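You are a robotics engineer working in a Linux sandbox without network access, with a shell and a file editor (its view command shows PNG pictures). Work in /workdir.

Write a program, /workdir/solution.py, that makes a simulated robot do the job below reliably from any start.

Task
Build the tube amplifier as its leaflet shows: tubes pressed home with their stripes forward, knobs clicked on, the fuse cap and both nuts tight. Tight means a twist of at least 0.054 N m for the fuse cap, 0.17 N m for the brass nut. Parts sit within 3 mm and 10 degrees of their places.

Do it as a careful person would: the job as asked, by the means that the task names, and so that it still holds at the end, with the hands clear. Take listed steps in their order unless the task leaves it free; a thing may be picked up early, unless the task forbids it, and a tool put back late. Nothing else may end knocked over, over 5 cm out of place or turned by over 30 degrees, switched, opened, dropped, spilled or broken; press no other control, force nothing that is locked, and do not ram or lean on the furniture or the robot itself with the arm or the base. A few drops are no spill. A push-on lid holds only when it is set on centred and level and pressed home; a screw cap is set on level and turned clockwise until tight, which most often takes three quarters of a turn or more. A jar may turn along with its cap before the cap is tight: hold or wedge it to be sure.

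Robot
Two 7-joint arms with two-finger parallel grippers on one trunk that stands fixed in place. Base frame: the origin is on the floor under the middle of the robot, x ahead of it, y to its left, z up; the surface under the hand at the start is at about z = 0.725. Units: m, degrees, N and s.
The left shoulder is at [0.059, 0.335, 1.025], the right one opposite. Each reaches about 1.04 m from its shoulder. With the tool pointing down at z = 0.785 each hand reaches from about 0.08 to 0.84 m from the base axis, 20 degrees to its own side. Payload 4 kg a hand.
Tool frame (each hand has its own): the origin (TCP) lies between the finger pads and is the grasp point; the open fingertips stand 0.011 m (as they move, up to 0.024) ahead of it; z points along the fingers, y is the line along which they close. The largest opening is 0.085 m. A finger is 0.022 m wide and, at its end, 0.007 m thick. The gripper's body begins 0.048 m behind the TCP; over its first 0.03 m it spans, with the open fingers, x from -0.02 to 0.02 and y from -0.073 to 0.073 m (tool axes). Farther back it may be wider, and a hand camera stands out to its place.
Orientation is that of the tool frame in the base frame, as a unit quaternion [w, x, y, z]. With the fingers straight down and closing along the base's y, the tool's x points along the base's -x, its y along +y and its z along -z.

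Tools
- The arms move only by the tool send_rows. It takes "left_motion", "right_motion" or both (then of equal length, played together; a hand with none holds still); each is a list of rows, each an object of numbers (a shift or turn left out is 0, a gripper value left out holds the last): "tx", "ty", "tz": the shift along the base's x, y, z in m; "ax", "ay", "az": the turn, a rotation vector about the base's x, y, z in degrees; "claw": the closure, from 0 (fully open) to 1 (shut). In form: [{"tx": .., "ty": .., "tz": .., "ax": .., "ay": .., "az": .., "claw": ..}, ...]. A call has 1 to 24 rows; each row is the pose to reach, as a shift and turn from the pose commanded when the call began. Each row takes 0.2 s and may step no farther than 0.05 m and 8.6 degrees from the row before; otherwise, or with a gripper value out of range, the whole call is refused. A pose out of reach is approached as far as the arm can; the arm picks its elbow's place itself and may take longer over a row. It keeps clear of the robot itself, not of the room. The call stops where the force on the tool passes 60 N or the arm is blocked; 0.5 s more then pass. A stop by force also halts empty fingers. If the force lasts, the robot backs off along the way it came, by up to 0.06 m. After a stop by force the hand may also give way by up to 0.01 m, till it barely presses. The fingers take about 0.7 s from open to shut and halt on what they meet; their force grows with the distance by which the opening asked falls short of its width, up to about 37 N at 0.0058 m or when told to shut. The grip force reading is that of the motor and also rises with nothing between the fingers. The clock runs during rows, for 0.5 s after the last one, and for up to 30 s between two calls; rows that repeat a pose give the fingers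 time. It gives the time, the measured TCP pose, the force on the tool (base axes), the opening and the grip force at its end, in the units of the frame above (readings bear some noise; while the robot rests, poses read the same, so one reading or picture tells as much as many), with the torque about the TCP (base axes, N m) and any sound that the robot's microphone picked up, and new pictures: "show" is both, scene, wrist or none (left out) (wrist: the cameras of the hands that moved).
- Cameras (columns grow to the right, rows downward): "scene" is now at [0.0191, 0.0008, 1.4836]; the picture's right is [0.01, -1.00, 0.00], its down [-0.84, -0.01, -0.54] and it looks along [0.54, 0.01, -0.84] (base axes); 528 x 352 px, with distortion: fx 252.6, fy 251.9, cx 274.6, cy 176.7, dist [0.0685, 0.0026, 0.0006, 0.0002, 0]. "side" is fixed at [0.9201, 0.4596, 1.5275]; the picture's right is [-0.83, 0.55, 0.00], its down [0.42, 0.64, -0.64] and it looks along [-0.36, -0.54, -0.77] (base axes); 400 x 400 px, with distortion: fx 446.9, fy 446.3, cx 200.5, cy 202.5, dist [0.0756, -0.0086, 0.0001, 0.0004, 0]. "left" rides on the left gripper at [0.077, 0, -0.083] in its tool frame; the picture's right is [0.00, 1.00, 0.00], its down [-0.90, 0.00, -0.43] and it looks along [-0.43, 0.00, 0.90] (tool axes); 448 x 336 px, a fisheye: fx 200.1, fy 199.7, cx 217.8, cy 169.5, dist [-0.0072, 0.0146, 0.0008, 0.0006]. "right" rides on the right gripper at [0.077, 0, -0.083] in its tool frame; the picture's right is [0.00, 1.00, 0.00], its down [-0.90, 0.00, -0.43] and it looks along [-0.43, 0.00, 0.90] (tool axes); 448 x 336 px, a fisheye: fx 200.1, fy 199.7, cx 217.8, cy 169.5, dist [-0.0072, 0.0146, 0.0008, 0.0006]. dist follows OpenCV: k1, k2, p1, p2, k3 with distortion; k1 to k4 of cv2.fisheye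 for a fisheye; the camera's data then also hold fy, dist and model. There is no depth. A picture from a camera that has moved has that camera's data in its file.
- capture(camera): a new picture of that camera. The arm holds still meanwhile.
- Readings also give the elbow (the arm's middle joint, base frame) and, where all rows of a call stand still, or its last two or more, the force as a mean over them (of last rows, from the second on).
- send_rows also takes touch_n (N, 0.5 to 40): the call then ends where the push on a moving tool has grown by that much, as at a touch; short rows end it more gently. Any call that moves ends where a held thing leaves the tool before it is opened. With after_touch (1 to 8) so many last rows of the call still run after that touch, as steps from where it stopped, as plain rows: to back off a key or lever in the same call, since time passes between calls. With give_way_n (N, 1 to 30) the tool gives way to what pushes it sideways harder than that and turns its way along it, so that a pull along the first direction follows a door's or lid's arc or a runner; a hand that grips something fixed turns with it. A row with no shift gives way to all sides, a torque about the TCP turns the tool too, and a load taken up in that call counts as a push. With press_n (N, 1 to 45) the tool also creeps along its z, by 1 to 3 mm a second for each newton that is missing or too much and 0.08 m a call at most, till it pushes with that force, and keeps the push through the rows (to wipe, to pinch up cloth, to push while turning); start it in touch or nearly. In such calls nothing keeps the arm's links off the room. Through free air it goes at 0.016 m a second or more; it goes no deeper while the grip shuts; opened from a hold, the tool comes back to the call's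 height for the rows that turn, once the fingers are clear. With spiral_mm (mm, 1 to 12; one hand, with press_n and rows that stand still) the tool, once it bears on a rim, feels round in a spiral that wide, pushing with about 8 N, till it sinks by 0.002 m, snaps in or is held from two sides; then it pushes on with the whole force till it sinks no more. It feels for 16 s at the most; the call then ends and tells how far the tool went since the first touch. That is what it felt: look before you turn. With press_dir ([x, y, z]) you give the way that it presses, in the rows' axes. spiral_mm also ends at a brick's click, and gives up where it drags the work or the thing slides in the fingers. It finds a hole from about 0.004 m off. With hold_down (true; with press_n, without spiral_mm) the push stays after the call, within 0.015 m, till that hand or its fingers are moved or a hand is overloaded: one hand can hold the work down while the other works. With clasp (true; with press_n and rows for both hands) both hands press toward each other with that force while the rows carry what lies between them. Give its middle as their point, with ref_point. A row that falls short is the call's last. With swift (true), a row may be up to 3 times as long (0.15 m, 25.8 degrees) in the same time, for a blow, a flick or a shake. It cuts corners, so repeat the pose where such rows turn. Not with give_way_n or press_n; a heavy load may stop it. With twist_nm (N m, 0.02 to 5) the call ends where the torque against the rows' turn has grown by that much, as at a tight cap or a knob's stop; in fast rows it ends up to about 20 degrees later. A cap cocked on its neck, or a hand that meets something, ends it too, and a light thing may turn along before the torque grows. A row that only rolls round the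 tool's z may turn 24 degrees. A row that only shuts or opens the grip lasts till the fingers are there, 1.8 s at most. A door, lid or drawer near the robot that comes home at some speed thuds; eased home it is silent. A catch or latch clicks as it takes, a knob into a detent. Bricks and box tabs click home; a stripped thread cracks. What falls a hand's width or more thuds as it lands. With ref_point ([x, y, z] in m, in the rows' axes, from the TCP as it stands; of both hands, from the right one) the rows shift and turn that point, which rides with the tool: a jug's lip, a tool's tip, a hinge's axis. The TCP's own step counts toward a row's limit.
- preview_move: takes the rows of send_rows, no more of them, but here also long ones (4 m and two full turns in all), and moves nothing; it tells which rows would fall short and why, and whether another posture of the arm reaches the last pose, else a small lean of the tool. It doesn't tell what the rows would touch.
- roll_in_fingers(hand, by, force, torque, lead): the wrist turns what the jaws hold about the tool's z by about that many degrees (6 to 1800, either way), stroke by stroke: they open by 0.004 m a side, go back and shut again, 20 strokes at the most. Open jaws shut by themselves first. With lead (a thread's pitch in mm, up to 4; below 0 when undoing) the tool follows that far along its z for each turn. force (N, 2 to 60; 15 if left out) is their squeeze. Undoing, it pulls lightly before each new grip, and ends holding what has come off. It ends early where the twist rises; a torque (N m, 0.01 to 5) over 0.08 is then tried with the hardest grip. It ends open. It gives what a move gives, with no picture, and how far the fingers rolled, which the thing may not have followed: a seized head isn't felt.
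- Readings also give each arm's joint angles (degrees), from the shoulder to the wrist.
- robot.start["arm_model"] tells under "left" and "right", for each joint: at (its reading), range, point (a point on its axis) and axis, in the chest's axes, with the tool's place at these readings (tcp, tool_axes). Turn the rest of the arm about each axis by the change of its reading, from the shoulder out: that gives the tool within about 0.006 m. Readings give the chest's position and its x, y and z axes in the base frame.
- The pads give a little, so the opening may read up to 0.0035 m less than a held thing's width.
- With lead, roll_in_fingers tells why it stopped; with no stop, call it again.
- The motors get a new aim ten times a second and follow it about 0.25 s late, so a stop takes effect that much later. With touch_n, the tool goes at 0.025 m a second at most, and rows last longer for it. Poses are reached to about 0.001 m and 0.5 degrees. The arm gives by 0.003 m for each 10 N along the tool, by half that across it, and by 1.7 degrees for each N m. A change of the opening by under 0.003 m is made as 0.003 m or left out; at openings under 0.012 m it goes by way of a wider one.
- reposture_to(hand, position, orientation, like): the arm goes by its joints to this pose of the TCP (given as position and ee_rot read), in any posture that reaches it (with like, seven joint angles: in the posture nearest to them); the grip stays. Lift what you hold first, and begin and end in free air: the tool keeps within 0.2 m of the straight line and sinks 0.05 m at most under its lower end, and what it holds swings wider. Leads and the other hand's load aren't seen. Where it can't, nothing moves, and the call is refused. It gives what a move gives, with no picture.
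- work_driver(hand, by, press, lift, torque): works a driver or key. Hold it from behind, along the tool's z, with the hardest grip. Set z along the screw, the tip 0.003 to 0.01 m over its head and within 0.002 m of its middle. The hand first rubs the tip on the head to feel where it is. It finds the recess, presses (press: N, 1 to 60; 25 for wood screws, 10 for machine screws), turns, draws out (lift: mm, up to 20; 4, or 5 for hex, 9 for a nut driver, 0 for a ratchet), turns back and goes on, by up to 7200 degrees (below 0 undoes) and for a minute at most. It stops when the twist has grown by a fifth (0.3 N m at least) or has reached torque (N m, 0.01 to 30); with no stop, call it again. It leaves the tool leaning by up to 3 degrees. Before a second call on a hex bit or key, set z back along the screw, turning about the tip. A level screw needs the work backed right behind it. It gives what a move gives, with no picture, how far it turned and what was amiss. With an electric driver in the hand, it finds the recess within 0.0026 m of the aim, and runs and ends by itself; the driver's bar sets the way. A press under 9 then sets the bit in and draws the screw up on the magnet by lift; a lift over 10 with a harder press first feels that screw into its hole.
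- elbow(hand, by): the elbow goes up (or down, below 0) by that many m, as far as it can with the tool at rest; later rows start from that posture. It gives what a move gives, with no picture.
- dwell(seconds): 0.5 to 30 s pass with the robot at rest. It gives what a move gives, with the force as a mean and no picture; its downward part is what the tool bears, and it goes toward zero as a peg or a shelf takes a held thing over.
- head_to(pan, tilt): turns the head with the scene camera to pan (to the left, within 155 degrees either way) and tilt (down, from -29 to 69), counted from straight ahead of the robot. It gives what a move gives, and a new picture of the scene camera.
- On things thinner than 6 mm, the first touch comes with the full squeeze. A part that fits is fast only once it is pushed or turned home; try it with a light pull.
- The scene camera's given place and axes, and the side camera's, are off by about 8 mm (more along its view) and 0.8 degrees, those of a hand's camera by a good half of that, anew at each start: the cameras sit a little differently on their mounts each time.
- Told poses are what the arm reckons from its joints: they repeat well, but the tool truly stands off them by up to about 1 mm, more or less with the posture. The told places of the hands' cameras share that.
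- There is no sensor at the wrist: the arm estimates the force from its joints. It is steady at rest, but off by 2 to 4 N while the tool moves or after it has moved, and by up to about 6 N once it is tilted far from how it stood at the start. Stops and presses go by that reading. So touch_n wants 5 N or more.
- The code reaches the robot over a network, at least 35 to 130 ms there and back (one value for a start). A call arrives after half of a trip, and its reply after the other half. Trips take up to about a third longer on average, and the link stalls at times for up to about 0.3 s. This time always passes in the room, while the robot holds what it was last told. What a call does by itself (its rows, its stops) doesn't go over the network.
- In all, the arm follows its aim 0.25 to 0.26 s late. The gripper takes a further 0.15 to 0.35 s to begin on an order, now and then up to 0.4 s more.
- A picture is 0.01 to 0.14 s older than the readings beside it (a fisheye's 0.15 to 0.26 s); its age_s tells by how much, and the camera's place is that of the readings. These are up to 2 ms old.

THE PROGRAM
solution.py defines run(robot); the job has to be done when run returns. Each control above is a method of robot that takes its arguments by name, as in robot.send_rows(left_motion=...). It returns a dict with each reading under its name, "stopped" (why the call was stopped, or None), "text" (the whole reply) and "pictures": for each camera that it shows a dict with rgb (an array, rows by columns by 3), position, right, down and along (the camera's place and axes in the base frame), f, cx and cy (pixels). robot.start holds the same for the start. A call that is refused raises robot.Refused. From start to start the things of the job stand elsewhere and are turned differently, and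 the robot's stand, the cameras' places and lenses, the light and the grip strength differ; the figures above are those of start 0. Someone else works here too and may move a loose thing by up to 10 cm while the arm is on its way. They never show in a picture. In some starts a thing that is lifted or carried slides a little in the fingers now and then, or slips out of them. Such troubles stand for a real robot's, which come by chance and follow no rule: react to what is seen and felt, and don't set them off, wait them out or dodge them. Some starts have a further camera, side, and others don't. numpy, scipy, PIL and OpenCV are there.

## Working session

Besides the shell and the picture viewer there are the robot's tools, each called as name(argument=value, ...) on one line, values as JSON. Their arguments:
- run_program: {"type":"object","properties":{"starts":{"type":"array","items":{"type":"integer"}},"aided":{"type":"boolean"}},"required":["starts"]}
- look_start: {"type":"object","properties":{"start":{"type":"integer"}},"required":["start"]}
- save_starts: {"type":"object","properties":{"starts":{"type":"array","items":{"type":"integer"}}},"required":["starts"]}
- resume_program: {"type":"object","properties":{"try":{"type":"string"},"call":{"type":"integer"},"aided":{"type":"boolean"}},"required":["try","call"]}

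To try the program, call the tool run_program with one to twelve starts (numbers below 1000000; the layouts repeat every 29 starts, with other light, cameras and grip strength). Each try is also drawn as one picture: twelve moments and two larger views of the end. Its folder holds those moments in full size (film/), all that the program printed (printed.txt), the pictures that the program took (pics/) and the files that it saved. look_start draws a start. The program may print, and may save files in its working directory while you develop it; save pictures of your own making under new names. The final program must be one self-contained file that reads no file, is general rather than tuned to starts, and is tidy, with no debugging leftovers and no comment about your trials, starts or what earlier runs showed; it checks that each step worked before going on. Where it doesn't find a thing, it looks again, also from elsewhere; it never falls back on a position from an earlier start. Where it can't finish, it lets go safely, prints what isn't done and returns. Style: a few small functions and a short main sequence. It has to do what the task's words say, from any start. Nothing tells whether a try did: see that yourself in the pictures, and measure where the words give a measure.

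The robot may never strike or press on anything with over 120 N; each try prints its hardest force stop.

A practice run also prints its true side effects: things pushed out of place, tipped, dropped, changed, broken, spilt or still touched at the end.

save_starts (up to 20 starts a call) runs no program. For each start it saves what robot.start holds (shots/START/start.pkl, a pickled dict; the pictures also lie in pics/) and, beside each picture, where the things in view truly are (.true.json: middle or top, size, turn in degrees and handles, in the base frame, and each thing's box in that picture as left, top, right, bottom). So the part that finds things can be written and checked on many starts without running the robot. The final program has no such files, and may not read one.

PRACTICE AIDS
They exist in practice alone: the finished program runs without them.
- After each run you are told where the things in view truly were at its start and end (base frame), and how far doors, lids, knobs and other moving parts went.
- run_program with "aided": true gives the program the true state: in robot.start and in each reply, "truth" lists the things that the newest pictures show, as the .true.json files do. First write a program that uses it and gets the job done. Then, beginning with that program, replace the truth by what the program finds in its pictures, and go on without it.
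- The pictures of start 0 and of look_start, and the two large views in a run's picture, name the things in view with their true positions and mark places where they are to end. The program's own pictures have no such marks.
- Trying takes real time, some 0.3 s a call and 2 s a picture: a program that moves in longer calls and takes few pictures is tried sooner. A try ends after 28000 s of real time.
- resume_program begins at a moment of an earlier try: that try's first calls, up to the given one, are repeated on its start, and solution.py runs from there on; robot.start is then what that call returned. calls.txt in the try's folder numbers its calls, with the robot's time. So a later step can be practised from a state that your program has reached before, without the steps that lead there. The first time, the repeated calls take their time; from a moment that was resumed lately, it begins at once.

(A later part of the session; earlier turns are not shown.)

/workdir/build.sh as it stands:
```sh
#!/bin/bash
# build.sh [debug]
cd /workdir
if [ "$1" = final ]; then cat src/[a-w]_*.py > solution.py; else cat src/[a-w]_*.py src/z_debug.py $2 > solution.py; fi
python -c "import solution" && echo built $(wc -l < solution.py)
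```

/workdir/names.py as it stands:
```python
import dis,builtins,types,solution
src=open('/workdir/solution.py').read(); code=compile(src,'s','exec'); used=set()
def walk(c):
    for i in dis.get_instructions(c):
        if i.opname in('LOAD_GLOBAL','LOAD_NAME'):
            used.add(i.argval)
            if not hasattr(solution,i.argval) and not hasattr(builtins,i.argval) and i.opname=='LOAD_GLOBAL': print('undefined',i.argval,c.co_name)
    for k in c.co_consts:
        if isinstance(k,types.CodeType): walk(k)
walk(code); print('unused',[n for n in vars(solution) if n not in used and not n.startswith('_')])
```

```bash
cd /workdir && cat src/h_hold.py src/i_handle.py
```

```text
# --- Planning grips ---

class Seat:
    """Where a part is to sit, in the chassis's frame: the height of its foot, that at which the foot first meets its
    place, and how much of the way down it is screwed."""

    def __init__(self, kind, name, place, height, rim, thread=0.0):
        self.kind, self.name, self.foot, self.drop, self.thread = kind, name, np.r_[place[:2], height], rim - height, thread
        self.spins = [0] if kind in TUBES else range(0, 360, 15 if kind.round else 180)

    def part(self, spin=0):
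        return Part(self.kind, self.foot + UP * self.kind.height / 2, turn(UP, spin))

    def solids(self):
        if self.kind is LARGE_TUBE:
            return [post(self.foot, radius, height) for radius, height in ((0.019, 0.071), (0.016, 0.081), (0.0133, 0.097))]
        part = self.part()
        return [Solid(part.at, part.axes, part.kind.size / 2 - 0.0012 * (self.kind is SMALL_TUBE), part.kind.round)]


class Hold(Part):
    """A part's pose in the tool's frame. width is what lies between the fingers, style tells where they are on it."""

    def __init__(self, kind, at, axes, width, style):
        super().__init__(kind, at, axes)
        self.width, self.style = width, style

    @property
    def lean(self):
        """The tool's tilt when the part is upright."""
        return angle_about(Y, self.axes[:, 2], -UP)

    def posed(self, at, axes):
        return Hold(self.kind, at, axes, self.width, self.style)

    def spun(self, degrees):
        return self.posed(self.at, self.axes @ turn(UP, degrees))

    def tool_for(self, part):
        axes = part.axes @ self.axes.T
        return part.at - axes @ self.at, axes


ANY_LEAN, TOP_LEAN = range(-180, 180, 10), range(-30, 31, 10)
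FUSE_LEAN, BASE_LEAN, GLASS_LEAN = ([side * lean for side in (-1, 1) for lean in range(least, most + 1, 10)]
                                    for least, most in ((40, 130), (70, 130), (60, 90)))
# Ways to grip, in mm: style, width, height over the foot, how far the fingertips reach past that point, leans.
GRIPS = {
    COVER: [('top', 42, 26, (8, 0), ANY_LEAN), ('long', 74, 20, (8, 0, -8), ANY_LEAN)],
    FUSE: [('top', 6, 28, (3.5,), TOP_LEAN), ('side', 6, 29, (1.5,), FUSE_LEAN)],
    CAP: [('top', 20, 11, (5, 2, -1), ANY_LEAN)],
    SMALL_TUBE: [('top', 28.8, 55, (8,), TOP_LEAN), ('base', 31, 21, (9, 4, 2), BASE_LEAN), ('glass', 28.8, 50, (8, 4, 2), GLASS_LEAN)],
    LARGE_TUBE: [('top', 38, 60, (9,), TOP_LEAN), ('base', 31, 21, (9, 4, 2), BASE_LEAN), ('glass', 38, 58, (9, 4, 2), GLASS_LEAN)],
    SPACER: [('top', 15.5, 24, (6, 3, 0), ANY_LEAN)],
    PLATE: [('top', 56, 2.5, (5, 1.5), range(-35, 36, 5))],
    NUT: [('top', 22.5, 6, (4, 1.5, -1), ANY_LEAN)],
    KNOB: [('top', 24, 9, (5, 2, -1), ANY_LEAN)],
}
STAGING, PASSING = 2.0, 1.2


@cache
def holds(kind):
    """Pairs (cost, hold) for all the ways to grip a kind of part, but for their spin about its axis."""
    found = []
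    for style, width, height, depths, leans in GRIPS[kind]:
        for depth, lean, aside in product(depths, leans, (-0.048, -0.027, 0.027, 0.048) if kind is PLATE else (0,)):
            axes = down(0, lean).T @ turn(UP, 90 * (style == 'long'))
            at = UP * (tip_ahead(width / 1000) - depth / 1000) + axes @ [aside, 0, kind.height / 2 - height / 1000]
            found.append((0.08 * (depths[0] - depth) + 1.5 * (abs(aside) > 0.04), Hold(kind, at, axes, width / 1000, style)))
    return found


def spins(hold):
    return [hold.spun(spin) for spin in range(0, 360, 15 if hold.kind.round else 180)]


def cheapest(choices, extra):
    """Of rows (cost, ...), the one whose cost with extra(...) added is least. extra is asked only where it matters."""
    best = (np.inf, None)
    for cost, *rest in sorted(choices, key=lambda choice: choice[0]):
        if cost >= best[0]:
            break
        best = min(best, (cost + extra(*rest), rest), key=lambda choice: choice[0])
    return best


def stretch(arm, pose, way):
    """The cost to the arm of a pose and of the way out of it."""
    tilt = angle_between(pose[1][:, 2], -UP)
    return np.inf if tilt > 62 else (tilt / 45) ** 2 + (arm.strain(*pose) + arm.strain(pose[0] + way, pose[1])) / 2


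def crowding(pose, opening, way, solids, least=0.0):
    """The cost of what comes near the hand at a pose and on the way out of it; what is fixed must leave the least gap."""
    gaps = clearances(hand_balls(opening), [(pose[0] + share * way, pose[1]) for share in (0, 0.15, 0.4, 0.7, 1)], solids).min(0)
    if any(gap < least and not solid.loose for gap, solid in zip(gaps, solids)):
        return np.inf
    return np.sum(np.clip(1 - gaps / 0.004, 0, 2.5) ** 2)


def clutter(pose, opening, views):
    """The cost of the fingers standing where no view shows bare floor, and more so where all show cloth."""
    balls = hand_balls(opening)
    points = placed(balls[balls[:, 2] > -0.035], *pose)[None, :, :3]
    floor, cloth = (np.array([view.sample(points, material_map(view, name)) for view in views]) for name in ('floor', 'cloth'))
    hidden = 1 - np.array([view.sample(points, view.clear) for view in views])
    costs = 6 * np.clip((hidden - floor).min(0), 0, 1) + 25 * np.clip((hidden + cloth).min(0), 0, 1)
    return np.mean(costs * (points[..., 2] < 0.79))


def seat_plan(arm, hold, seat):
    """The cost of setting a part that is so held on its seat, and the best spin for it there."""
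    cell, way = arm.cell, UP * (seat.drop + 0.015)
    if abs(hold.lean) > (52 if seat.kind is FUSE else 36) or hold.style not in ('top', 'side'):
        return np.inf, None
    poses = {spin: hold.tool_for(seat.part(spin).moved(cell.chassis)) for spin in seat.spins}
    solids = cell.obstacles()
    cost, best = cheapest([(stretch(arm, pose, way) + abs(hold.lean) / 40, spin) for spin, pose in poses.items()],
                          lambda spin: crowding(poses[spin], hold.width + 0.006, way, solids))
    return cost, best and best[0]


def free_spots(cell, count):
    """The best places on the bare table before the mat."""
    grid, bare = cell.table
    room = np.min([solid.distance(grid + UP * 0.015) for solid in cell.obstacles()], 0)
    score = np.minimum(room, 0.11) + 0.05 * np.minimum(bare, 0) - 0.25 * np.hypot(grid[..., 0] - 0.42, 0.5 * grid[..., 1])
    spots = []
    for _ in range(count):
        spots.append(grid.reshape(-1, 3)[score.argmax()])
        score -= np.linalg.norm(grid - spots[-1], axis=2) < 0.1
    return spots


def righting(cell, part, solids):
    """The cost of the grip, from the side of its top, by which a lying part can be stood up."""
    axes = down(angle_about(UP, X, part.axes[:, 2]), -45)
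    pose = part.at - 0.025 * axes[:, 2], axes
    return min(stretch(arm, pose, UP * 0.03) for arm in cell.arms) + crowding(pose, part.kind.width + 0.02, -0.04 * axes[:, 2], solids)


def table_plan(arm, hold, spots):
    """The cost of laying a part that is so held on the table, upright if it can stand, and the tool's pose for that.
    After several such moves for one seat, chance has a say."""
    cell, stands = arm.cell, hold.kind not in TUBES + (FUSE,)
    solids, choices = cell.obstacles(), []
    for quarter in (0,) if hold.kind is PLATE else (-1, 0, 1) if stands else (-1, 1):
        level = wrap(hold.lean - 90 * quarter)
        for spot, azimuth, tilt in product(spots, range(0, 360, 20), {level, np.clip(level, -35, 50)}):
            axes, topple = down(azimuth, tilt), (tilt != level) * (8 + abs(tilt - level) / 10)
            hull = (hold.at + hold.kind.hull @ hold.axes.T) @ axes.T
            at = np.r_[(spot - axes @ hold.at)[:2], spot[2] - hull[:, 2].min()]
            cost = stretch(arm, (at, axes), UP * 0.03) + 2.5 * STAGING * abs(quarter) + topple
            choices.append((cost + max(cell.stagings - 3, 0) * cell.random.random(), (at, axes), at + hull, quarter))

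    def hindrance(pose, hull, quarter):
        if min(solid.distance(hull).min() for solid in solids) < 0.01:
            return np.inf
        later = min(righting(cell, hold.moved(pose), solids), 10) if quarter and stands else 0
        return later + crowding(pose, hold.width + 0.012, -0.04 * pose[1][:, 2], solids + cell.ground())

    cost, best = cheapest(choices, hindrance)
    return cost, best and best[0]


class Prospects:
    """What it costs, from each way of holding a part, to get it to its seat."""

    def __init__(self, cell, seat):
        self.seat, self.spots = seat, free_spots(cell, 2)
        upright = [hold for _, hold in holds(seat.kind) if abs(hold.lean) < 36]
        self.least = {arm: cheapest([(abs(hold.lean) / 40, each) for hold in upright
                                     for each in (spins(hold) if seat.kind in TUBES else [hold])],
                                    lambda hold: seat_plan(arm, hold, seat)[0])[0] for arm in cell.arms}

    def direct(self, arm, hold):
        return seat_plan(arm, hold, self.seat)[0]

    def staged(self, arm, hold):
        return STAGING + table_plan(arm, hold, self.spots)[0] + min(self.least.values())

    def passed(self, arm, hold):
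        """By passing a tube from hand to hand."""
        if hold.style == 'base':
            return PASSING + self.least[arm.other] + 2 * (hold.lean < 0) * (hold.lean > -100)
        return 2 * PASSING + self.least[arm]


def way_out(hold, axes):
    """The shift that takes the open fingers off a part."""
    behind = tip_ahead(hold.width) - (hold.at + hold.kind.hull @ hold.axes.T)[:, 2].min()
    return -axes[:, 2] * np.clip(behind + 0.015, 0.04, 0.07)


def pick_plan(cell, part, views, seat):
    """The best arm, hold and opening to take a part with, and whether it has to go by way of the table."""
    prospects, kind = Prospects(cell, seat), part.kind
    on_edge = abs(cell.ground()[1].distance(np.r_[part.at[:2], MAT_Z - 0.009]) + 0.001) < 0.016 and part.at[2] < MAT_Z + kind.height / 2 - 0.002
    steady = kind in TUBES + (COVER, FUSE, PLATE) or (part.tilt < 12 and not (on_edge and part.at[2] > TABLE_Z + kind.height / 2 + 0.002))
    solids, choices, failures = cell.ground() + cell.obstacles(but=part), [], cell.failures(part)
    ends = [part] + [part.upturned()] * (kind in SYMMETRIC)

    @cache
    def onward(arm, hold, spun):
        direct = prospects.direct(arm, spun) if steady else np.inf
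        if kind in TUBES:
            direct = min(direct, prospects.passed(arm, hold))
        return min((direct, False), (staged(arm, hold) if direct > STAGING else np.inf, True))

    staged = cache(prospects.staged)
    for arm, end, (cost, hold) in product(cell.arms, ends, holds(kind)):
        for spun in spins(hold):
            pose = spun.tool_for(end)
            if pose[1][2, 2] < -0.45 and (effort := stretch(arm, pose, UP * 0.03)) < np.inf:
                doubt = sum(max(5 * np.sum(axes * pose[1]) - 13.5, 0) + 0.2 * cell.random.random() for axes in failures)
                choices += [(cost + effort + doubt + narrow, arm, hold, spun, end, min(hold.width + play, MAX_OPENING))
                            for play, narrow in ((0.02, 0), (0.009, 0.6))]

    def hindrance(arm, hold, spun, end, opening):
        pose = spun.tool_for(end)
        cost = crowding(pose, opening, way_out(hold, pose[1]), solids, -0.002 * min(len(failures), 2))
        return cost if cost == np.inf else cost + clutter(pose, opening, views) + onward(arm, hold, spun if kind in TUBES else hold)[0]

    _, best = cheapest(choices, hindrance)
    if not best:
        cell.failed_grips.append((part.at, np.eye(3)))
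        raise Trouble(f'no way to grip the {kind.name}')
    arm, hold, spun, end, opening = best
    return arm, spun, spun.tool_for(end), opening, onward(arm, hold, spun if kind in TUBES else hold)[1]


# --- Taking, laying down and passing parts ---

def close_on(arm, hold):
    """Shut the fingers; tell whether they meet something of the right width."""
    return -0.0035 < arm.set_opening(0) - hold.width < 0.003


def let_go(arm, play, way):
    """Open the fingers by so much and take them away."""
    opening, arm.hold = arm.opening, None
    arm.set_opening(opening + play)
    arm.line(arm.aim[0] + way, step=0.015)


def resists(arm):
    """Whether what the fingers hold resists a light pull."""
    at, before = arm.aim[0], arm.reading('contact_force')[2]
    arm.line(at + UP * 0.005, step=0.002)
    pull = before - arm.reading('contact_force')[2]
    if pull > 7:
        arm.line(at, step=0.002)
    return pull > 7


def grasp(arm, part, hold, pose, opening, seat):
    """Take a part and lift it. The grip counts as failed until the fingers hold it."""
    cell, way = arm.cell, way_out(hold, pose[1])
    cell.failed_grips.append((part.at, pose[1]))
    preset(arm, opening)
    travel(arm, pose[0] + way, pose[1])
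    if len(cell.failures(part)) == 1 and rated(part.kind, part.at, part.axes, [picture(arm)]).merit < 0.28 * min(part.merit, 1):
        raise Trouble(f'the {part.kind.name} is no longer where it was')
    for _ in range(2):
        if arm.line(*pose, step=0.005, touch_n=6):
            arm.line(arm.aim[0] + 0.001 * unit(way))
        if np.linalg.norm(arm.at - pose[0]) < 0.0045:
            break
    short = arm.axes.T @ (pose[0] - arm.at) * [1, 0, 1]
    if np.linalg.norm(short) > 0.0045 or not close_on(arm, hold):
        arm.set_opening(opening)
        arm.line(pose[0] + way, step=0.015)
        raise Trouble(f'the grip on the {part.kind.name} failed')
    cell.failed_grips.pop()
    cell.parts.remove(part)
    arm.hold, arm.source = hold.posed(hold.at + short, hold.axes), pose
    if apart(part.at, seat.part().moved(cell.chassis).at) < 0.005 and part.kind in FASTENED and resists(arm):
        let_go(arm, opening - hold.width, way)
        raise Fast
    arm.line(arm.aim[0] + UP * 0.03, step=0.008)


def put_down(arm):
    """Lay what the hand holds on the bare table, or else where it came from."""
    pose = table_plan(arm, arm.hold, free_spots(arm.cell, 2))[1] or table_plan(arm, arm.hold, free_spots(arm.cell, 8))[1] or arm.source
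    if not pose:
        raise Trouble(f'no place to lay the {arm.hold.kind.name} down')
    travel(arm, pose[0] + UP * 0.022, pose[1])
    for _ in range(2):
        if arm.at[2] > pose[0][2] + 0.0015:
            arm.line(pose[0] - UP * 0.004, step=0.003, touch_n=6)
    part, way = arm.hold.moved((arm.at, arm.axes)), way_out(arm.hold, pose[1])
    part.merit = HANDLED
    arm.cell.parts.append(part)
    let_go(arm, 0.014, way)


def refit_hold(arm, views, shift, twist):
    """The hold as views (in the tool's frame) show it: the part may lie anyhow between the fingers' faces."""
    hold, kind = arm.hold, arm.hold.kind
    size = np.sqrt(kind.size.max() * kind.width) * 1000

    def score(places, frames):
        strayed = np.linalg.norm(places - hold.at, axis=1) / shift + np.degrees(np.linalg.norm(frames[:, :, 2] - hold.axes[:, 2], axis=1)) / twist
        return (colour_match(kind, places, frames, views)[0] / size ** 2 + edge_match(kind, places, frames, views)[0] / size
                - 0.03 * strayed)

    places, frames = evolve(score, hold.at[None], hold.axes[None], np.array([shift, 0, shift]), [0, twist, 0], 7, 1)
    return hold.posed(places[0], frames[0])


def in_tool(arm, view):
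    return view.moved(inverse(arm.at, arm.axes))


def hands_gap(hold, theirs, opening):
    """The least gap between a hand with one hold on a part and the other hand on its way to another."""
    at, axes = theirs.tool_for(hold)
    own = hand_balls(hold.width + 0.016)
    other = np.vstack([placed(hand_balls(opening), at - back * axes[:, 2], axes) for back in (0, 0.02, 0.05)])
    return np.min(np.linalg.norm(own[:, None, :3] - other[:, :3], axis=2) - own[:, 3:] - other[:, 3])


def meeting_plan(arm, offers):
    """Of the offers (cost, hold for the other hand) the best, and where the tube should be held out for it."""
    hold, other, solids = arm.hold, arm.other, arm.cell.in_the_way()
    towards = other.side if hold.style == 'base' else arm.side
    places = []
    for x, z, azimuth, rise, spin in product((0.33, 0.39, 0.45), (0.83, 0.88, 0.94), (55, 80, 105, 130), (15, 35, 55), range(0, 360, 20)):
        axes = frame(heading(azimuth * towards) + UP * np.tan(np.radians(rise)), UP) @ turn(UP, spin)
        tube = Part(hold.kind, np.array([x, 0, z]), axes)
        pose = hold.tool_for(tube)
        if pose[1][2, 2] < -0.3 and (strain := arm.strain(*pose)) < 1:
            places.append((strain + (z - 0.83) / 0.08 + (1 + pose[1][2, 2]) ** 2 + arm.cell.troubles * arm.cell.random.random(), tube))

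    def hindrance(theirs, tube):
        own, pose = hold.tool_for(tube), theirs.tool_for(tube)
        rolls = [(own[0], own[1] @ turn(UP, roll)) for roll in range(0, 360, 60 if hold.style == 'top' else 360)]
        poses = [(pose[0] - back * pose[1][:, 2], pose[1]) for back in (0, 0.08)]
        strain = np.inf if pose[1][2, 2] > -0.3 else max(other.strain(*each) for each in poses) + (1 + pose[1][2, 2]) ** 2
        if theirs.style == 'top':
            rolls += [(pose[0], pose[1] @ turn(UP, roll)) for roll in range(60, 360, 60)]
        return strain if strain > 3 or clearances(hand_balls(0.06), rolls + poses, solids).min() > 0.015 else np.inf

    @cache
    def place_for(theirs):
        if hands_gap(hold, theirs, theirs.width + 0.024) < 0.003:
            return np.inf, None
        return cheapest(places, lambda tube: hindrance(theirs, tube))

    least = min([cost for cost, _ in places], default=0)
    _, best = cheapest([(cost + least, theirs) for cost, theirs in offers], lambda theirs: max(place_for(theirs)[0] - least - 0.4, 0))
    if not best:
        raise Trouble(f'the hands cannot meet with the {hold.kind.name}')
    return best[0], place_for(best[0])[1][0]


def meet(arm, offers):
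    """Hold the tube out, and bring the other hand to just short of the best of the offered holds."""
    theirs, tube = meeting_plan(arm, offers)
    travel(arm, *arm.hold.tool_for(tube))
    preset(arm.other, theirs.width + 0.024)
    at, axes = theirs.tool_for(tube)
    travel(arm.other, at - 0.08 * axes[:, 2], axes, alone=False)
    return theirs


def hand_over(giver, theirs):
    taker = giver.other
    giver.hold = refit_hold(giver, [in_tool(giver, picture(arm)) for arm in (giver, taker)], 0.004, 12)
    at, axes = theirs.tool_for(giver.hold.moved((giver.at, giver.axes)))
    if taker.strain(at, axes) == np.inf or angle_between(axes[:, 2], taker.axes[:, 2]) > 20:
        return giver
    taker.line(at - 0.07 * axes[:, 2], axes, step=0.015)
    taker.line(at, step=0.005, touch_n=8)
    if np.linalg.norm(taker.at - at) > 0.004 or not close_on(taker, theirs):
        taker.set_opening(theirs.width + 0.024)
        taker.line(at - 0.08 * axes[:, 2], step=0.015)
        raise Trouble(f'the {theirs.kind.name} could not be handed over')
    taker.hold, taker.source = theirs, None
    let_go(giver, 0.016, -0.08 * giver.axes[:, 2])
    return taker


def stripe_shows(tube, view):
    """For every other degree round a tube's base, how much of a light streak a view shows there and how well it sees;
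    and which of these places faces the camera."""
    normals = np.array([heading(angle) for angle in range(0, 360, 2)]) @ tube.axes.T
    grid = tube.at + 0.0155 * normals + (np.linspace(0.016, 0.028, 9) - tube.kind.height / 2)[:, None, None] * tube.axes[:, 2]
    light = np.median(view.sample(grid)[..., 1], 0) / 255
    facing = np.sum(unit(view.pose()[0] - grid[4]) * normals, 1)
    sight = np.clip(facing - 0.4, 0, 0.3) * view.sample(grid, view.clear).mean(0)
    return np.maximum(light - np.maximum(np.roll(light, 6), np.roll(light, -6)), 0), sight, facing.argmax()


def stripe_angle(tube, views):
    """Where round a tube its stripe is. The stripe turns with the tube, while a shine stays with the camera."""
    streaks, sights, fronts = map(np.array, zip(*[stripe_shows(polish(tube, [view], 0.0008), view) for view in views]))
    streaks = ndimage.gaussian_filter1d(streaks, 1, mode='wrap')
    shine = np.median([np.roll(streak, -i) for streak, i in zip(ndimage.maximum_filter1d(streaks, 9, mode='wrap'), fronts)], 0)
    streaks = np.maximum(streaks - [np.roll(shine, i) for i in fronts], 0)
    twice = np.sort(ndimage.maximum_filter1d(streaks, 5, mode='wrap') * (sights > 0.02), 0)[-2]
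    score = (streaks * sights).sum(0) / (sights.sum(0) + 0.05) + 0.5 * twice
    if score.max() < 0.08:
        raise Trouble(f'the stripe of the {tube.kind.name} was not seen')
    return 2 * score.argmax()


def read_stripe(arm):
    """Turn the tube before the other hand's camera, to learn how it is held and where its stripe is."""
    roll = arm.side * arm.joints_for(*arm.aim)[0][6]
    (at, axes), opening, views = arm.aim, arm.opening, []
    for wanted in np.arange(-150, 151, 50) * (-1 if roll > 0 else 1):
        arm.glide(arm.swing(arm.aim, (at, axes @ turn(UP, wanted - roll))))
        views.append(in_tool(arm, picture(arm.other)))
    arm.hold = refit_hold(arm, views, 0.003, 6)
    arm.hold = arm.hold.spun(stripe_angle(arm.hold, views) + 90)
    arm.hold.width = opening


def pass_tube(arm, seat):
    """Pass a tube between the hands until one holds it so that it can go in with its stripe forward."""
    prospects, known, met = Prospects(arm.cell, seat), False, False
    for _ in range(7):
        if arm.hold.style == 'base':
            offers = [(cost + prospects.direct(arm.other, each), each) for cost, hold in holds(seat.kind) if hold.style == 'top'
                      for each in spins(hold)]
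            offers = offers if known else [(abs(each.lean) / 10, each) for _, each in offers if abs(each.lean) < 15]
        else:
            offers = [(abs(hold.lean - 90) / 30, each) for cost, hold in holds(seat.kind)
                      if hold.style == 'base' and cost == 0 and 65 < hold.lean < 115 for each in spins(hold)[::2]]
        if arm.hold.style == 'top':
            tube = arm.hold.moved(arm.aim)
            if not met or angle_between(arm.other.at + arm.other.axes @ CAMERA_AT - tube.at, tube.axes[:, 2]) > 115:
                meet(arm, offers)
            read_stripe(arm)
            known = True
            if prospects.direct(arm, arm.hold) < prospects.least[arm] + 1.5:
                return arm
        arm, met = hand_over(arm, meet(arm, offers)), True
    raise Trouble(f'no good hold on the {seat.kind.name}')


def fetch(cell, seat):
    """The arm that has taken a part for this seat; none if the part first had to be laid down anew."""
    arm = next((arm for arm in cell.arms if arm.hold), None)
    if not arm:
        part, views = locate(cell, seat.kind)
        arm, hold, pose, opening, staged = pick_plan(cell, part, views, seat)
        grasp(arm, part, hold, pose, opening, seat)
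        if staged:
            cell.stagings += 1
            return put_down(arm)
    return pass_tube(arm, seat) if seat.kind in TUBES else arm
```

```bash
cd /workdir && cat src/j_build.py src/z_debug.py
```

```text
# --- Building ---

SEATS = ([Seat(COVER, 'cover', TRANSFORMER, 0, 0.034), Seat(FUSE, 'fuse', FUSE_HOLDER, 0, 0.022),
          Seat(CAP, 'fuse cap', FUSE_HOLDER, 0.0161, 0.032, 0.0026)]
         + [Seat(SMALL_TUBE, f'{name} small tube', SOCKETS[i], 0.002, 0.014) for name, i in (('left', 1), ('right', 2))]
         + [Seat(LARGE_TUBE, f'{name} large tube', SOCKETS[i], 0.002, 0.014) for name, i in (('left', 0), ('right', 3))]
         + [Seat(SPACER, f'{name} spacer', stud, 0, 0.051) for name, stud in zip(('left', 'right'), STUDS)]
         + [Seat(PLATE, 'guard plate', np.zeros(3), 0.034, 0.099)]
         + [Seat(NUT, f'{name} nut', stud, 0.039, 0.051, 0.006) for name, stud in zip(('left', 'right'), STUDS)]
         + [Seat(KNOB, f'{name} knob', shaft, 0.0035, 0.013) for name, shaft in zip(('left', 'middle', 'right'), SHAFTS)])
# For what is screwed on: its turns, the twist to stop at, and how far the grip is asked to give.
THREADS = {CAP: (2, 0.18, 0.0048), NUT: (6, 0.25, 0.01)}


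def find_chassis_again(arm):
    overview(arm.cell)
    if not place_chassis(arm.cell, [view for view, _, _ in view_chassis(arm.cell, [arm])]):
        raise Trouble('the chassis was not found again')


def hover(arm, seat):
    """Bring the part to just over its seat, checking that the chassis is still where it was."""
    cell = arm.cell
    for found_anew in (False, True):
        _, spin = seat_plan(arm, arm.hold, seat)
        if spin is None:
            raise Trouble(f'the {seat.name} cannot be brought over its place')
        at, axes = arm.hold.tool_for(seat.part(spin).moved(cell.chassis))
        travel(arm, at + UP * (seat.drop + 0.015), axes)
        if track_chassis(cell, arm.capture()) or found_anew:
            break
        find_chassis_again(arm.other)
    at, axes = arm.hold.tool_for(seat.part(spin).moved(cell.chassis))
    arm.line(at + cell.chassis[1][:, 2] * (seat.drop + 0.006), axes, step=0.005)


def gap(arm, seat):
    """How far the held part is over its seat."""
    part = arm.hold.moved((arm.at, arm.axes)).moved(inverse(*arm.cell.chassis))
    return (part.at - seat.part().at)[2] - seat.thread


def press(arm, poses, force, **options):
    return arm.send(poses, press_n=force, press_dir=list(-arm.cell.chassis[1][:, 2]), **options)


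def find_keyway(arm, seat, widely):
    """Turn a tube to and fro on its socket until its key drops in. After a small turn it is turned back to where
    its stripe is forward, after a large one on towards the middle of the keyway."""
    def swivel(degrees):
        at, axes = arm.aim
        middle, R = at + axes @ arm.hold.at, turn(arm.cell.chassis[1][:, 2], degrees)
        press(arm, [(middle + R @ (at - middle), R @ axes)] * 4, 8)

    turned = 0
    for step in [0, 0, 6, -12, 6] + widely * ([6] * 4 + [-6] * 8 + [6] * 4):
        swivel(step)
        turned += step
        if gap(arm, seat) < 0.005:
            return swivel(step if abs(turned) > 6 else -turned)


def lower(arm, seat):
    """Lower the part on to its seat, feeling for the way in where it meets a rim."""
    up, slack = arm.cell.chassis[1][:, 2], 0.0012 if seat.kind in THREADS else 0.003
    for attempt in range(4):
        arm.line(arm.aim[0] - up * (max(gap(arm, seat), 0) + 0.003), step=0.004, touch_n=6)
        if gap(arm, seat) < slack + 0.001 * attempt:
            return
        if seat.kind in TUBES and (gap(arm, seat) < 0.0105) != attempt % 2:
            find_keyway(arm, seat, attempt > 1)
        else:
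            press(arm, [arm.aim] * 4, 9, spiral_mm=3 + attempt)
        arm.ease()
        if gap(arm, seat) < (slack + 0.001 if seat.kind in FASTENED else 0.012):
            return
    raise Trouble(f'the {seat.name} does not go on to its place')


def press_home(arm, snaps):
    """Press ever harder until a snap is heard; tell whether it was."""
    for force in (18, 24, 30):
        if arm.cell.snaps == snaps:
            press(arm, [arm.aim] * 6, force)
    arm.ease()
    return arm.cell.snaps > snaps


def press_on_top(arm, seat, snaps):
    """Press a part home with closed fingertips."""
    top = seat.part().moved(arm.cell.chassis).at + UP * seat.kind.height / 2
    arm.set_opening(0)
    at = top - arm.aim[1][:, 2] * tip_ahead(0)
    arm.line(at + UP * 0.012, step=0.01)
    home = arm.touch(at - UP * 0.008) and press_home(arm, snaps)
    arm.line(at + UP * 0.03, step=0.01)
    return home


def upright_plan(cell, place, opening, sweep):
    """The arm and the tool's pose, upright on the chassis with the TCP at a place of it, with room to roll by the sweep."""
    at, up, solids = cell.chassis[0] + cell.chassis[1] @ place, cell.chassis[1][:, 2], cell.obstacles()

    def poses(azimuth):
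        return [(at, cell.chassis[1] @ down(azimuth + turned)) for turned in range(0, -sweep - 1, -30)]

    choices = [(max(stretch(arm, pose, 0.03 * up) for pose in poses(azimuth)) + 0.3 * (arm.at[2] > 0.92), arm, azimuth)
               for arm in cell.arms for azimuth in range(0, 360, 15)]
    _, best = cheapest(choices, lambda _, azimuth: max(crowding(pose, opening, 0.03 * up, solids) for pose in poses(azimuth)))
    if not best:
        raise Trouble('no room for an upright hand')
    return best[0], poses(best[1])[0]


def feel_top(cell, seat):
    """How far the top of a part stands over where it should be, felt with the fingertips."""
    opening, up = 0.009 * (seat.kind in (SPACER, NUT)), cell.chassis[1][:, 2]
    place = seat.foot + UP * (seat.kind.height + tip_ahead(opening)) + X * 0.099 * (seat.kind is PLATE)
    arm, (at, axes) = upright_plan(cell, place + UP * 0.005, opening, 0)
    preset(arm, opening)
    travel(arm, at + up * 0.025, axes)
    arm.touch(at - up * 0.011)
    height = (arm.at - at) @ up + 0.005
    arm.line(at + up * 0.03, step=0.012)
    return height


def rests_on_seat(cell, seat):
    """Whether a part is down on its seat or its thread. A nut that slides past the thread is upside down."""
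    height = feel_top(cell, seat)
    if seat.kind is NUT and abs(height) < 0.002:
        cell.unsure = cell.unsure.upturned()
    return abs(height - seat.thread) < 0.004


def insert(arm, seat):
    """Set the held part on its seat; press it home if it snaps, else feel whether it is down."""
    cell, snaps, snapping = arm.cell, arm.cell.snaps, seat.kind in TUBES + (KNOB,)
    hover(arm, seat)
    if seat.kind in TUBES and abs(arm.opening - arm.hold.width) > 0.00015 and cell.troubles < 2:
        raise Trouble(f'the {seat.name} has shifted in the fingers')
    lower(arm, seat)
    home = snapping and press_home(arm, snaps)
    let_go(arm, 0.006, cell.chassis[1][:, 2] * np.linalg.norm(way_out(arm.hold, arm.axes)))
    cell.unsure = seat.part().moved(cell.chassis)
    if not (home or (press_on_top(arm, seat, snaps) if snapping else rests_on_seat(cell, seat))):
        raise Trouble(f'the {seat.name} is not home')


def screw(cell, seat):
    """Screw a part down by quarter turns until the twist stops several in a row, more of them if that comes early."""
    turns, twist, give = THREADS[seat.kind]
    hold, up = holds(seat.kind)[0][1], cell.chassis[1][:, 2]
    opening, lowest = hold.width + 0.009, seat.foot + UP * (tip_ahead(hold.width) + 0.002 + 0.004 * (seat.kind is CAP))
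    arm, (at, axes) = upright_plan(cell, lowest, opening, 90)
    preset(arm, opening)
    travel(arm, at + up * 0.035, axes)
    arm.line(at + up * seat.thread, step=0.005, touch_n=6)
    done, stops, tight = 0, 0, False
    while not tight and done < turns + 3 and abs(arm.set_opening(hold.width - give) - hold.width) < 0.003:
        end = at + up * (seat.thread * max(1 - (done + 0.25) / turns, 0) - 0.001), turn(up, -90) @ axes
        stopped = arm.play(straight(arm.aim, end, turn_step=10), twist_nm=twist)
        turned = angle_between(arm.axes[:, 0], axes[:, 0])
        done, stops = done + turned / 360, stops + 1 if stopped and (turned < 50 or not stops) else 0
        tight = stops >= (2 if done > turns - 0.1 else 4)
        at = at + (arm.at - at) * [0.5, 0.5, 0]
        arm.set_opening(opening)
        if not tight:
            arm.play(straight(arm.aim, (at + up * seat.thread * max(1 - done / turns, 0), axes), turn_step=22.5))
    arm.set_opening(opening)
    arm.line(arm.aim[0] + up * 0.035, step=0.012)
    return tight


def tighten(cell, seat):
    for _ in range(3):
        if screw(cell, seat) and feel_top(cell, seat) < 0.0025:
            return
    raise Trouble(f'the {seat.name} did not get tight')


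def recover(cell, keep=()):
    """Free the hands of all but the kinds to keep, and note where a lost part is to be looked for."""
    for arm in cell.arms:
        if arm.hold and arm.opening < 0.6 * arm.hold.width:
            lost, arm.hold = arm.hold.moved((arm.at, arm.axes)), None
            lost.at[2] -= min(floor.distance(lost.at) for floor in cell.floors()) - lost.kind.width / 2
            cell.parts.append(Part(lost.kind, lost.at, np.eye(3), HANDLED))
            cell.strayed.add(lost.kind)
        arm.ease()
        if arm.at[2] < 0.9:
            arm.line(arm.aim[0] + UP * 0.04, step=0.01)
    if cell.unsure:
        part, cell.unsure = cell.unsure, None
        cell.parts.append(Part(part.kind, part.at, part.axes, HANDLED))
        cell.strayed.add(part.kind)
    for arm in cell.arms:
        if arm.hold and arm.hold.kind not in keep:
            put_down(arm)


def mount_part(cell, seat):
    """Bring a part to a seat; tell whether one is there now."""
    try:
        arm = fetch(cell, seat)
    except Fast:
        return True
    if arm:
        insert(arm, seat)
    return bool(arm)


def fit(cell, seat):
    """Bring a part to a seat and make it fast there; tell whether that was done."""
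    cell.troubles = cell.stagings = 0
    for _ in range(20):
        try:
            if cell.troubles:
                recover(cell, TUBES if cell.troubles % 3 else ())
            if mount_part(cell, seat):
                if seat.kind in THREADS:
                    tighten(cell, seat)
                return True
        except (Trouble, cell.robot.Refused) as trouble:
            print(f'{seat.name}: {trouble}')
            cell.troubles += 1
    return False


def get_ready(cell):
    """Find the chassis, the mat and the parts, with a second and a third look where the first fails."""
    for attempt in range(3):
        try:
            return take_stock(cell, calibrate(cell, attempt))
        except Trouble as trouble:
            print(f'looking round: {trouble}')
    raise Trouble('the work was not found')


def run(robot):
    cell = Cell(robot, SEATS)
    try:
        get_ready(cell)
        while cell.seats and fit(cell, cell.seats[0]):
            seat, cell.unsure = cell.seats.pop(0), None
            cell.fitted += seat.solids()
            cell.parts = [part for part in cell.parts if cell.wanted(part.kind)]
        recover(cell)
        for arm in cell.arms:
            park(arm)
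    except (Trouble, robot.Refused) as trouble:
        print(trouble)
    print('Not done: ' + ', '.join(seat.name for seat in cell.seats) if cell.seats else 'The amplifier is built.')


import time, pickle, traceback, builtins
np.set_printoptions(precision=4, suppress=True, linewidth=220)
NAMES = {'cover': 'transformer cover', 'nut': 'brass nut', 'knob': 'amplifier knob'}
CAP_T = 4300
import resource
class G: cell = None; depth = 0; log = None; ev = None; n = 0; t = 0; truth = []; T0 = time.time(); known = {}
def log(*a):
    if G.log: builtins.print('[%d %.0fs]' % (G.n, G.t) + ' ' * G.depth, *a, file=G.log, flush=True)
def print(*a):
    log('PRINT', *a)
    if ':' not in str(a[0]) or 'Not done' in str(a[0]): builtins.print(*a)
def mm(v): return np.round(np.asarray(v) * 1000, 1).tolist()
def plain(x):
    if isinstance(x, Hold): return ('Hold', x.kind.name, x.at.copy(), x.axes.copy(), x.width, x.style)
    if isinstance(x, Part): return ('Part', x.kind.name, x.at.copy(), x.axes.copy(), x.merit)
    if isinstance(x, Kind): return ('Kind', x.name)
    if isinstance(x, Seat): return ('Seat', x.name)
    if isinstance(x, Arm): return ('Arm', x.name)
    if isinstance(x, Cell): return ('Cell',)
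    if isinstance(x, View): return ('View', x.id, x.told_at, x.told_axes, x.mount.copy(), getattr(x, 'white', None), getattr(x, 'balls', None))
    if isinstance(x, (list, tuple)): return [plain(e) for e in x]
    if isinstance(x, dict): return {k: plain(v) for k, v in x.items()}
    if isinstance(x, np.ndarray): return x.copy()
    return x if isinstance(x, (int, float, str, bool, type(None), np.generic)) else repr(x)
def snapshot():
    c = G.cell
    return plain(dict(leaflet=c.leaflet, mat=c.mat, chassis=c.chassis, parts=c.parts, seats=c.seats, failed_grips=c.failed_grips, table=c.table, strayed=[k.name for k in c.strayed],
                      arms=[dict(aim=a.aim, hold=a.hold, mount=a.mount, white=a.whites) for a in c.arms],
                      reply={k: v for k, v in c.reply.items() if k not in ('pictures', 'text', 'truth', 'arm_model')}))
def event(name, **kw):
    if G.ev: pickle.dump(dict(name=name, n=G.n, t=G.t, **kw), G.ev); G.ev.flush()
class Spy:
    def __init__(s, r): s.r = r; s.start = r.start; s.Refused = r.Refused
    def __getattr__(s, k):
        def f(**kw):
            if G.t > CAP_T: raise SystemError('time cap')
            out = getattr(s.r, k)(**kw); G.n += 1; G.t = out.get('t', G.t)
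            for cam, p in (out.get('pictures') or {}).items(): p['id'] = (G.n, cam)
            if out.get('truth') and out.get('pictures'):
                G.truth = [t for t in out['truth'] if 'centre' in t]; event('truth', truth=G.truth)
                for t in G.truth:
                    if t['name'] in ('amplifier chassis', 'green work mat'): G.known[t['name']] = t
            if k != 'capture': event('call', kind=k, kw=kw, out={a: b for a, b in out.items() if a not in ('pictures', 'truth')})
            opts = {a: b for a, b in kw.items() if not a.endswith('motion') and a != 'press_dir'}
            if k == 'send_rows' and (opts or out['stopped'] or out.get('heard')):
                h = 'left' if 'left_motion' in kw else 'right'; c = G.cell; a = c.arms[h == 'right']; c.reply = out
                where = mm(a.at)
                if a.hold and c.chassis:
                    p = a.hold.moved((a.at, a.axes)).moved(inverse(*c.chassis)); where = ('foot', mm(p.at - p.axes[:, 2] * p.kind.height / 2))
                log('   .', h[0], opts, where, 'F', out[h + '_contact_force'], 'T', out[h + '_torque'], 'w', out[h + '_width'], (out['stopped'] or '').replace('stopped in ', '')[:90], out.get('heard') or '')
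            return out
        return f
_init = View.__init__
def _view_init(s, picture, mount): _init(s, picture, mount); s.id = picture.get('id')
View.__init__ = _view_init
_studied = studied
def studied(view, white, balls): view.white, view.balls = white, balls; return _studied(view, white, balls)
_cell_init = Cell.__init__
def _ci(s, robot, seats): G.cell = s; _cell_init(s, robot, seats)
Cell.__init__ = _ci
def versus(p, truth=None):
    c = [t for t in truth or G.truth if t['name'] == NAMES.get(p.kind.name, p.kind.name)]
    if not c: return 'truth -'
    t = min(c, key=lambda t: np.linalg.norm(t['centre'] - p.at))
    return 'err %s tilt %.0f/%s yaw %.0f/%s' % (mm(p.at - t['centre']), p.tilt, t['tilt'], angle_about(UP, X, p.axes[:, 0]), t['yaw'])
def show(x):
    if isinstance(x, Hold): return '<hold %s %s lean %.0f at %s>' % (x.kind.name, x.style, x.lean, mm(x.at))
    if isinstance(x, Part): return '<%s %s tilt %.0f m %.2f>' % (x.kind.name, mm(x.at), x.tilt, x.merit)
    if isinstance(x, (Kind, Seat, Arm)): return x.name
    if isinstance(x, Cell): return ''
    if isinstance(x, View): return 'v%s' % (x.id and x.id[0])
    if isinstance(x, np.ndarray): return str(x.round(3).tolist()) if x.ndim == 1 else 'z%s' % x[:, 2].round(2).tolist()
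    if isinstance(x, (list, tuple)): return '(' + ' '.join(show(e) for e in x[:8]) + ')'
    return '%.3f' % x if isinstance(x, float) else str(x)[:20]
def held(a): return a.hold and show(a.hold) + ' ' + versus(a.hold.moved((a.at, a.axes)))
def chassis_error():
    c, t = G.cell.chassis, G.known.get('amplifier chassis')
    return t and 'chassis err %s yaw %.1f/%s tilt %.1f/%s' % (mm(c[0] + c[1] @ [0, 0.005, 0.0073] - t['centre']), angle_about(UP, X, c[1][:, 0]), t['yaw'], angle_between(c[1][:, 2], UP), t['tilt'])
def seat_error(seat):
    p = seat.part().moved(G.cell.chassis); return versus(p)
AFTER = dict(overview=lambda r, *a: chassis_error(), calibrate=lambda r, *a: (chassis_error(), [a.mount for a in G.cell.arms], [a.whites.round().tolist() for a in G.cell.arms]),
             track_chassis=lambda r, c, v: (chassis_error(), [held(a) for a in c.arms if a.hold]), refit=lambda r, *a: versus(r),
             take_stock=lambda r, *a: (mm(G.cell.mat[0]), angle_about(UP, X, G.cell.mat[1][:, 0]), G.known.get('green work mat'), [show(p) for p in G.cell.parts]),
             check_hold=lambda r, a, *b: held(a), read_stripe=lambda r, a: held(a), refit_hold=lambda r, a, *b: versus(r.moved((a.at, a.axes))),
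             feel_top=lambda r, a, seat: ('%.1f mm' % (r * 1000), seat_error(seat)), insert=lambda r, a, seat: seat_error(seat))
def traced(name, keep):
    f = globals()[name]
    def g(*a, **kw):
        before = snapshot() if keep else None; args = plain(a) if keep else None; n0 = G.n; t0 = time.process_time(); mark = len(G.log.buffer_marks) if 0 else 0
        log('>', name, ' '.join(show(x) for x in a)); G.depth += 1
        try: r = f(*a, **kw)
        except BaseException as e:
            G.depth -= 1; log('!', name, repr(e))
            if keep: event(name, n0=n0, args=args, kw=plain(kw), before=before, error=repr(e))
            raise
        G.depth -= 1
        log('<', name, '' if r is None else show(r), 'cpu %.1f' % (time.process_time() - t0), AFTER[name](r, *a) if name in AFTER else '')
        if keep: event(name, n0=n0, args=args, kw=plain(kw), before=before, after=snapshot(), result=plain(r))
        return r
    globals()[name] = g
for _n in '''overview calibrate place_chassis touch_deck take_stock spot_parts examine refit pick_plan grasp put_down refit_hold meeting_plan hand_over read_stripe
 find_chassis_again hover track_chassis check_hold lower find_keyway press_home press_on_top feel_top insert screw tighten recover fit survey'''.split():
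    if _n in globals(): traced(_n, True)
_run = run
def run(robot):
    G.log, G.ev = open('log.txt', 'w'), open('events.pkl', 'wb')
    event('start', start={k: v for k, v in robot.start.items() if k != 'pictures'})
    try:
        _run(Spy(robot))
    except Exception:
        log(traceback.format_exc()); builtins.print(traceback.format_exc()[-300:])
    builtins.print('t %.0f calls %d real %.0f cpu %.0f rss %d' % (G.t, G.n, time.time() - G.T0, time.process_time(), resource.getrusage(resource.RUSAGE_SELF).ru_maxrss // 1024))
```

```bash
cd /workdir && ./build.sh debug && python names.py
```

```text
built 2233
unused []
```

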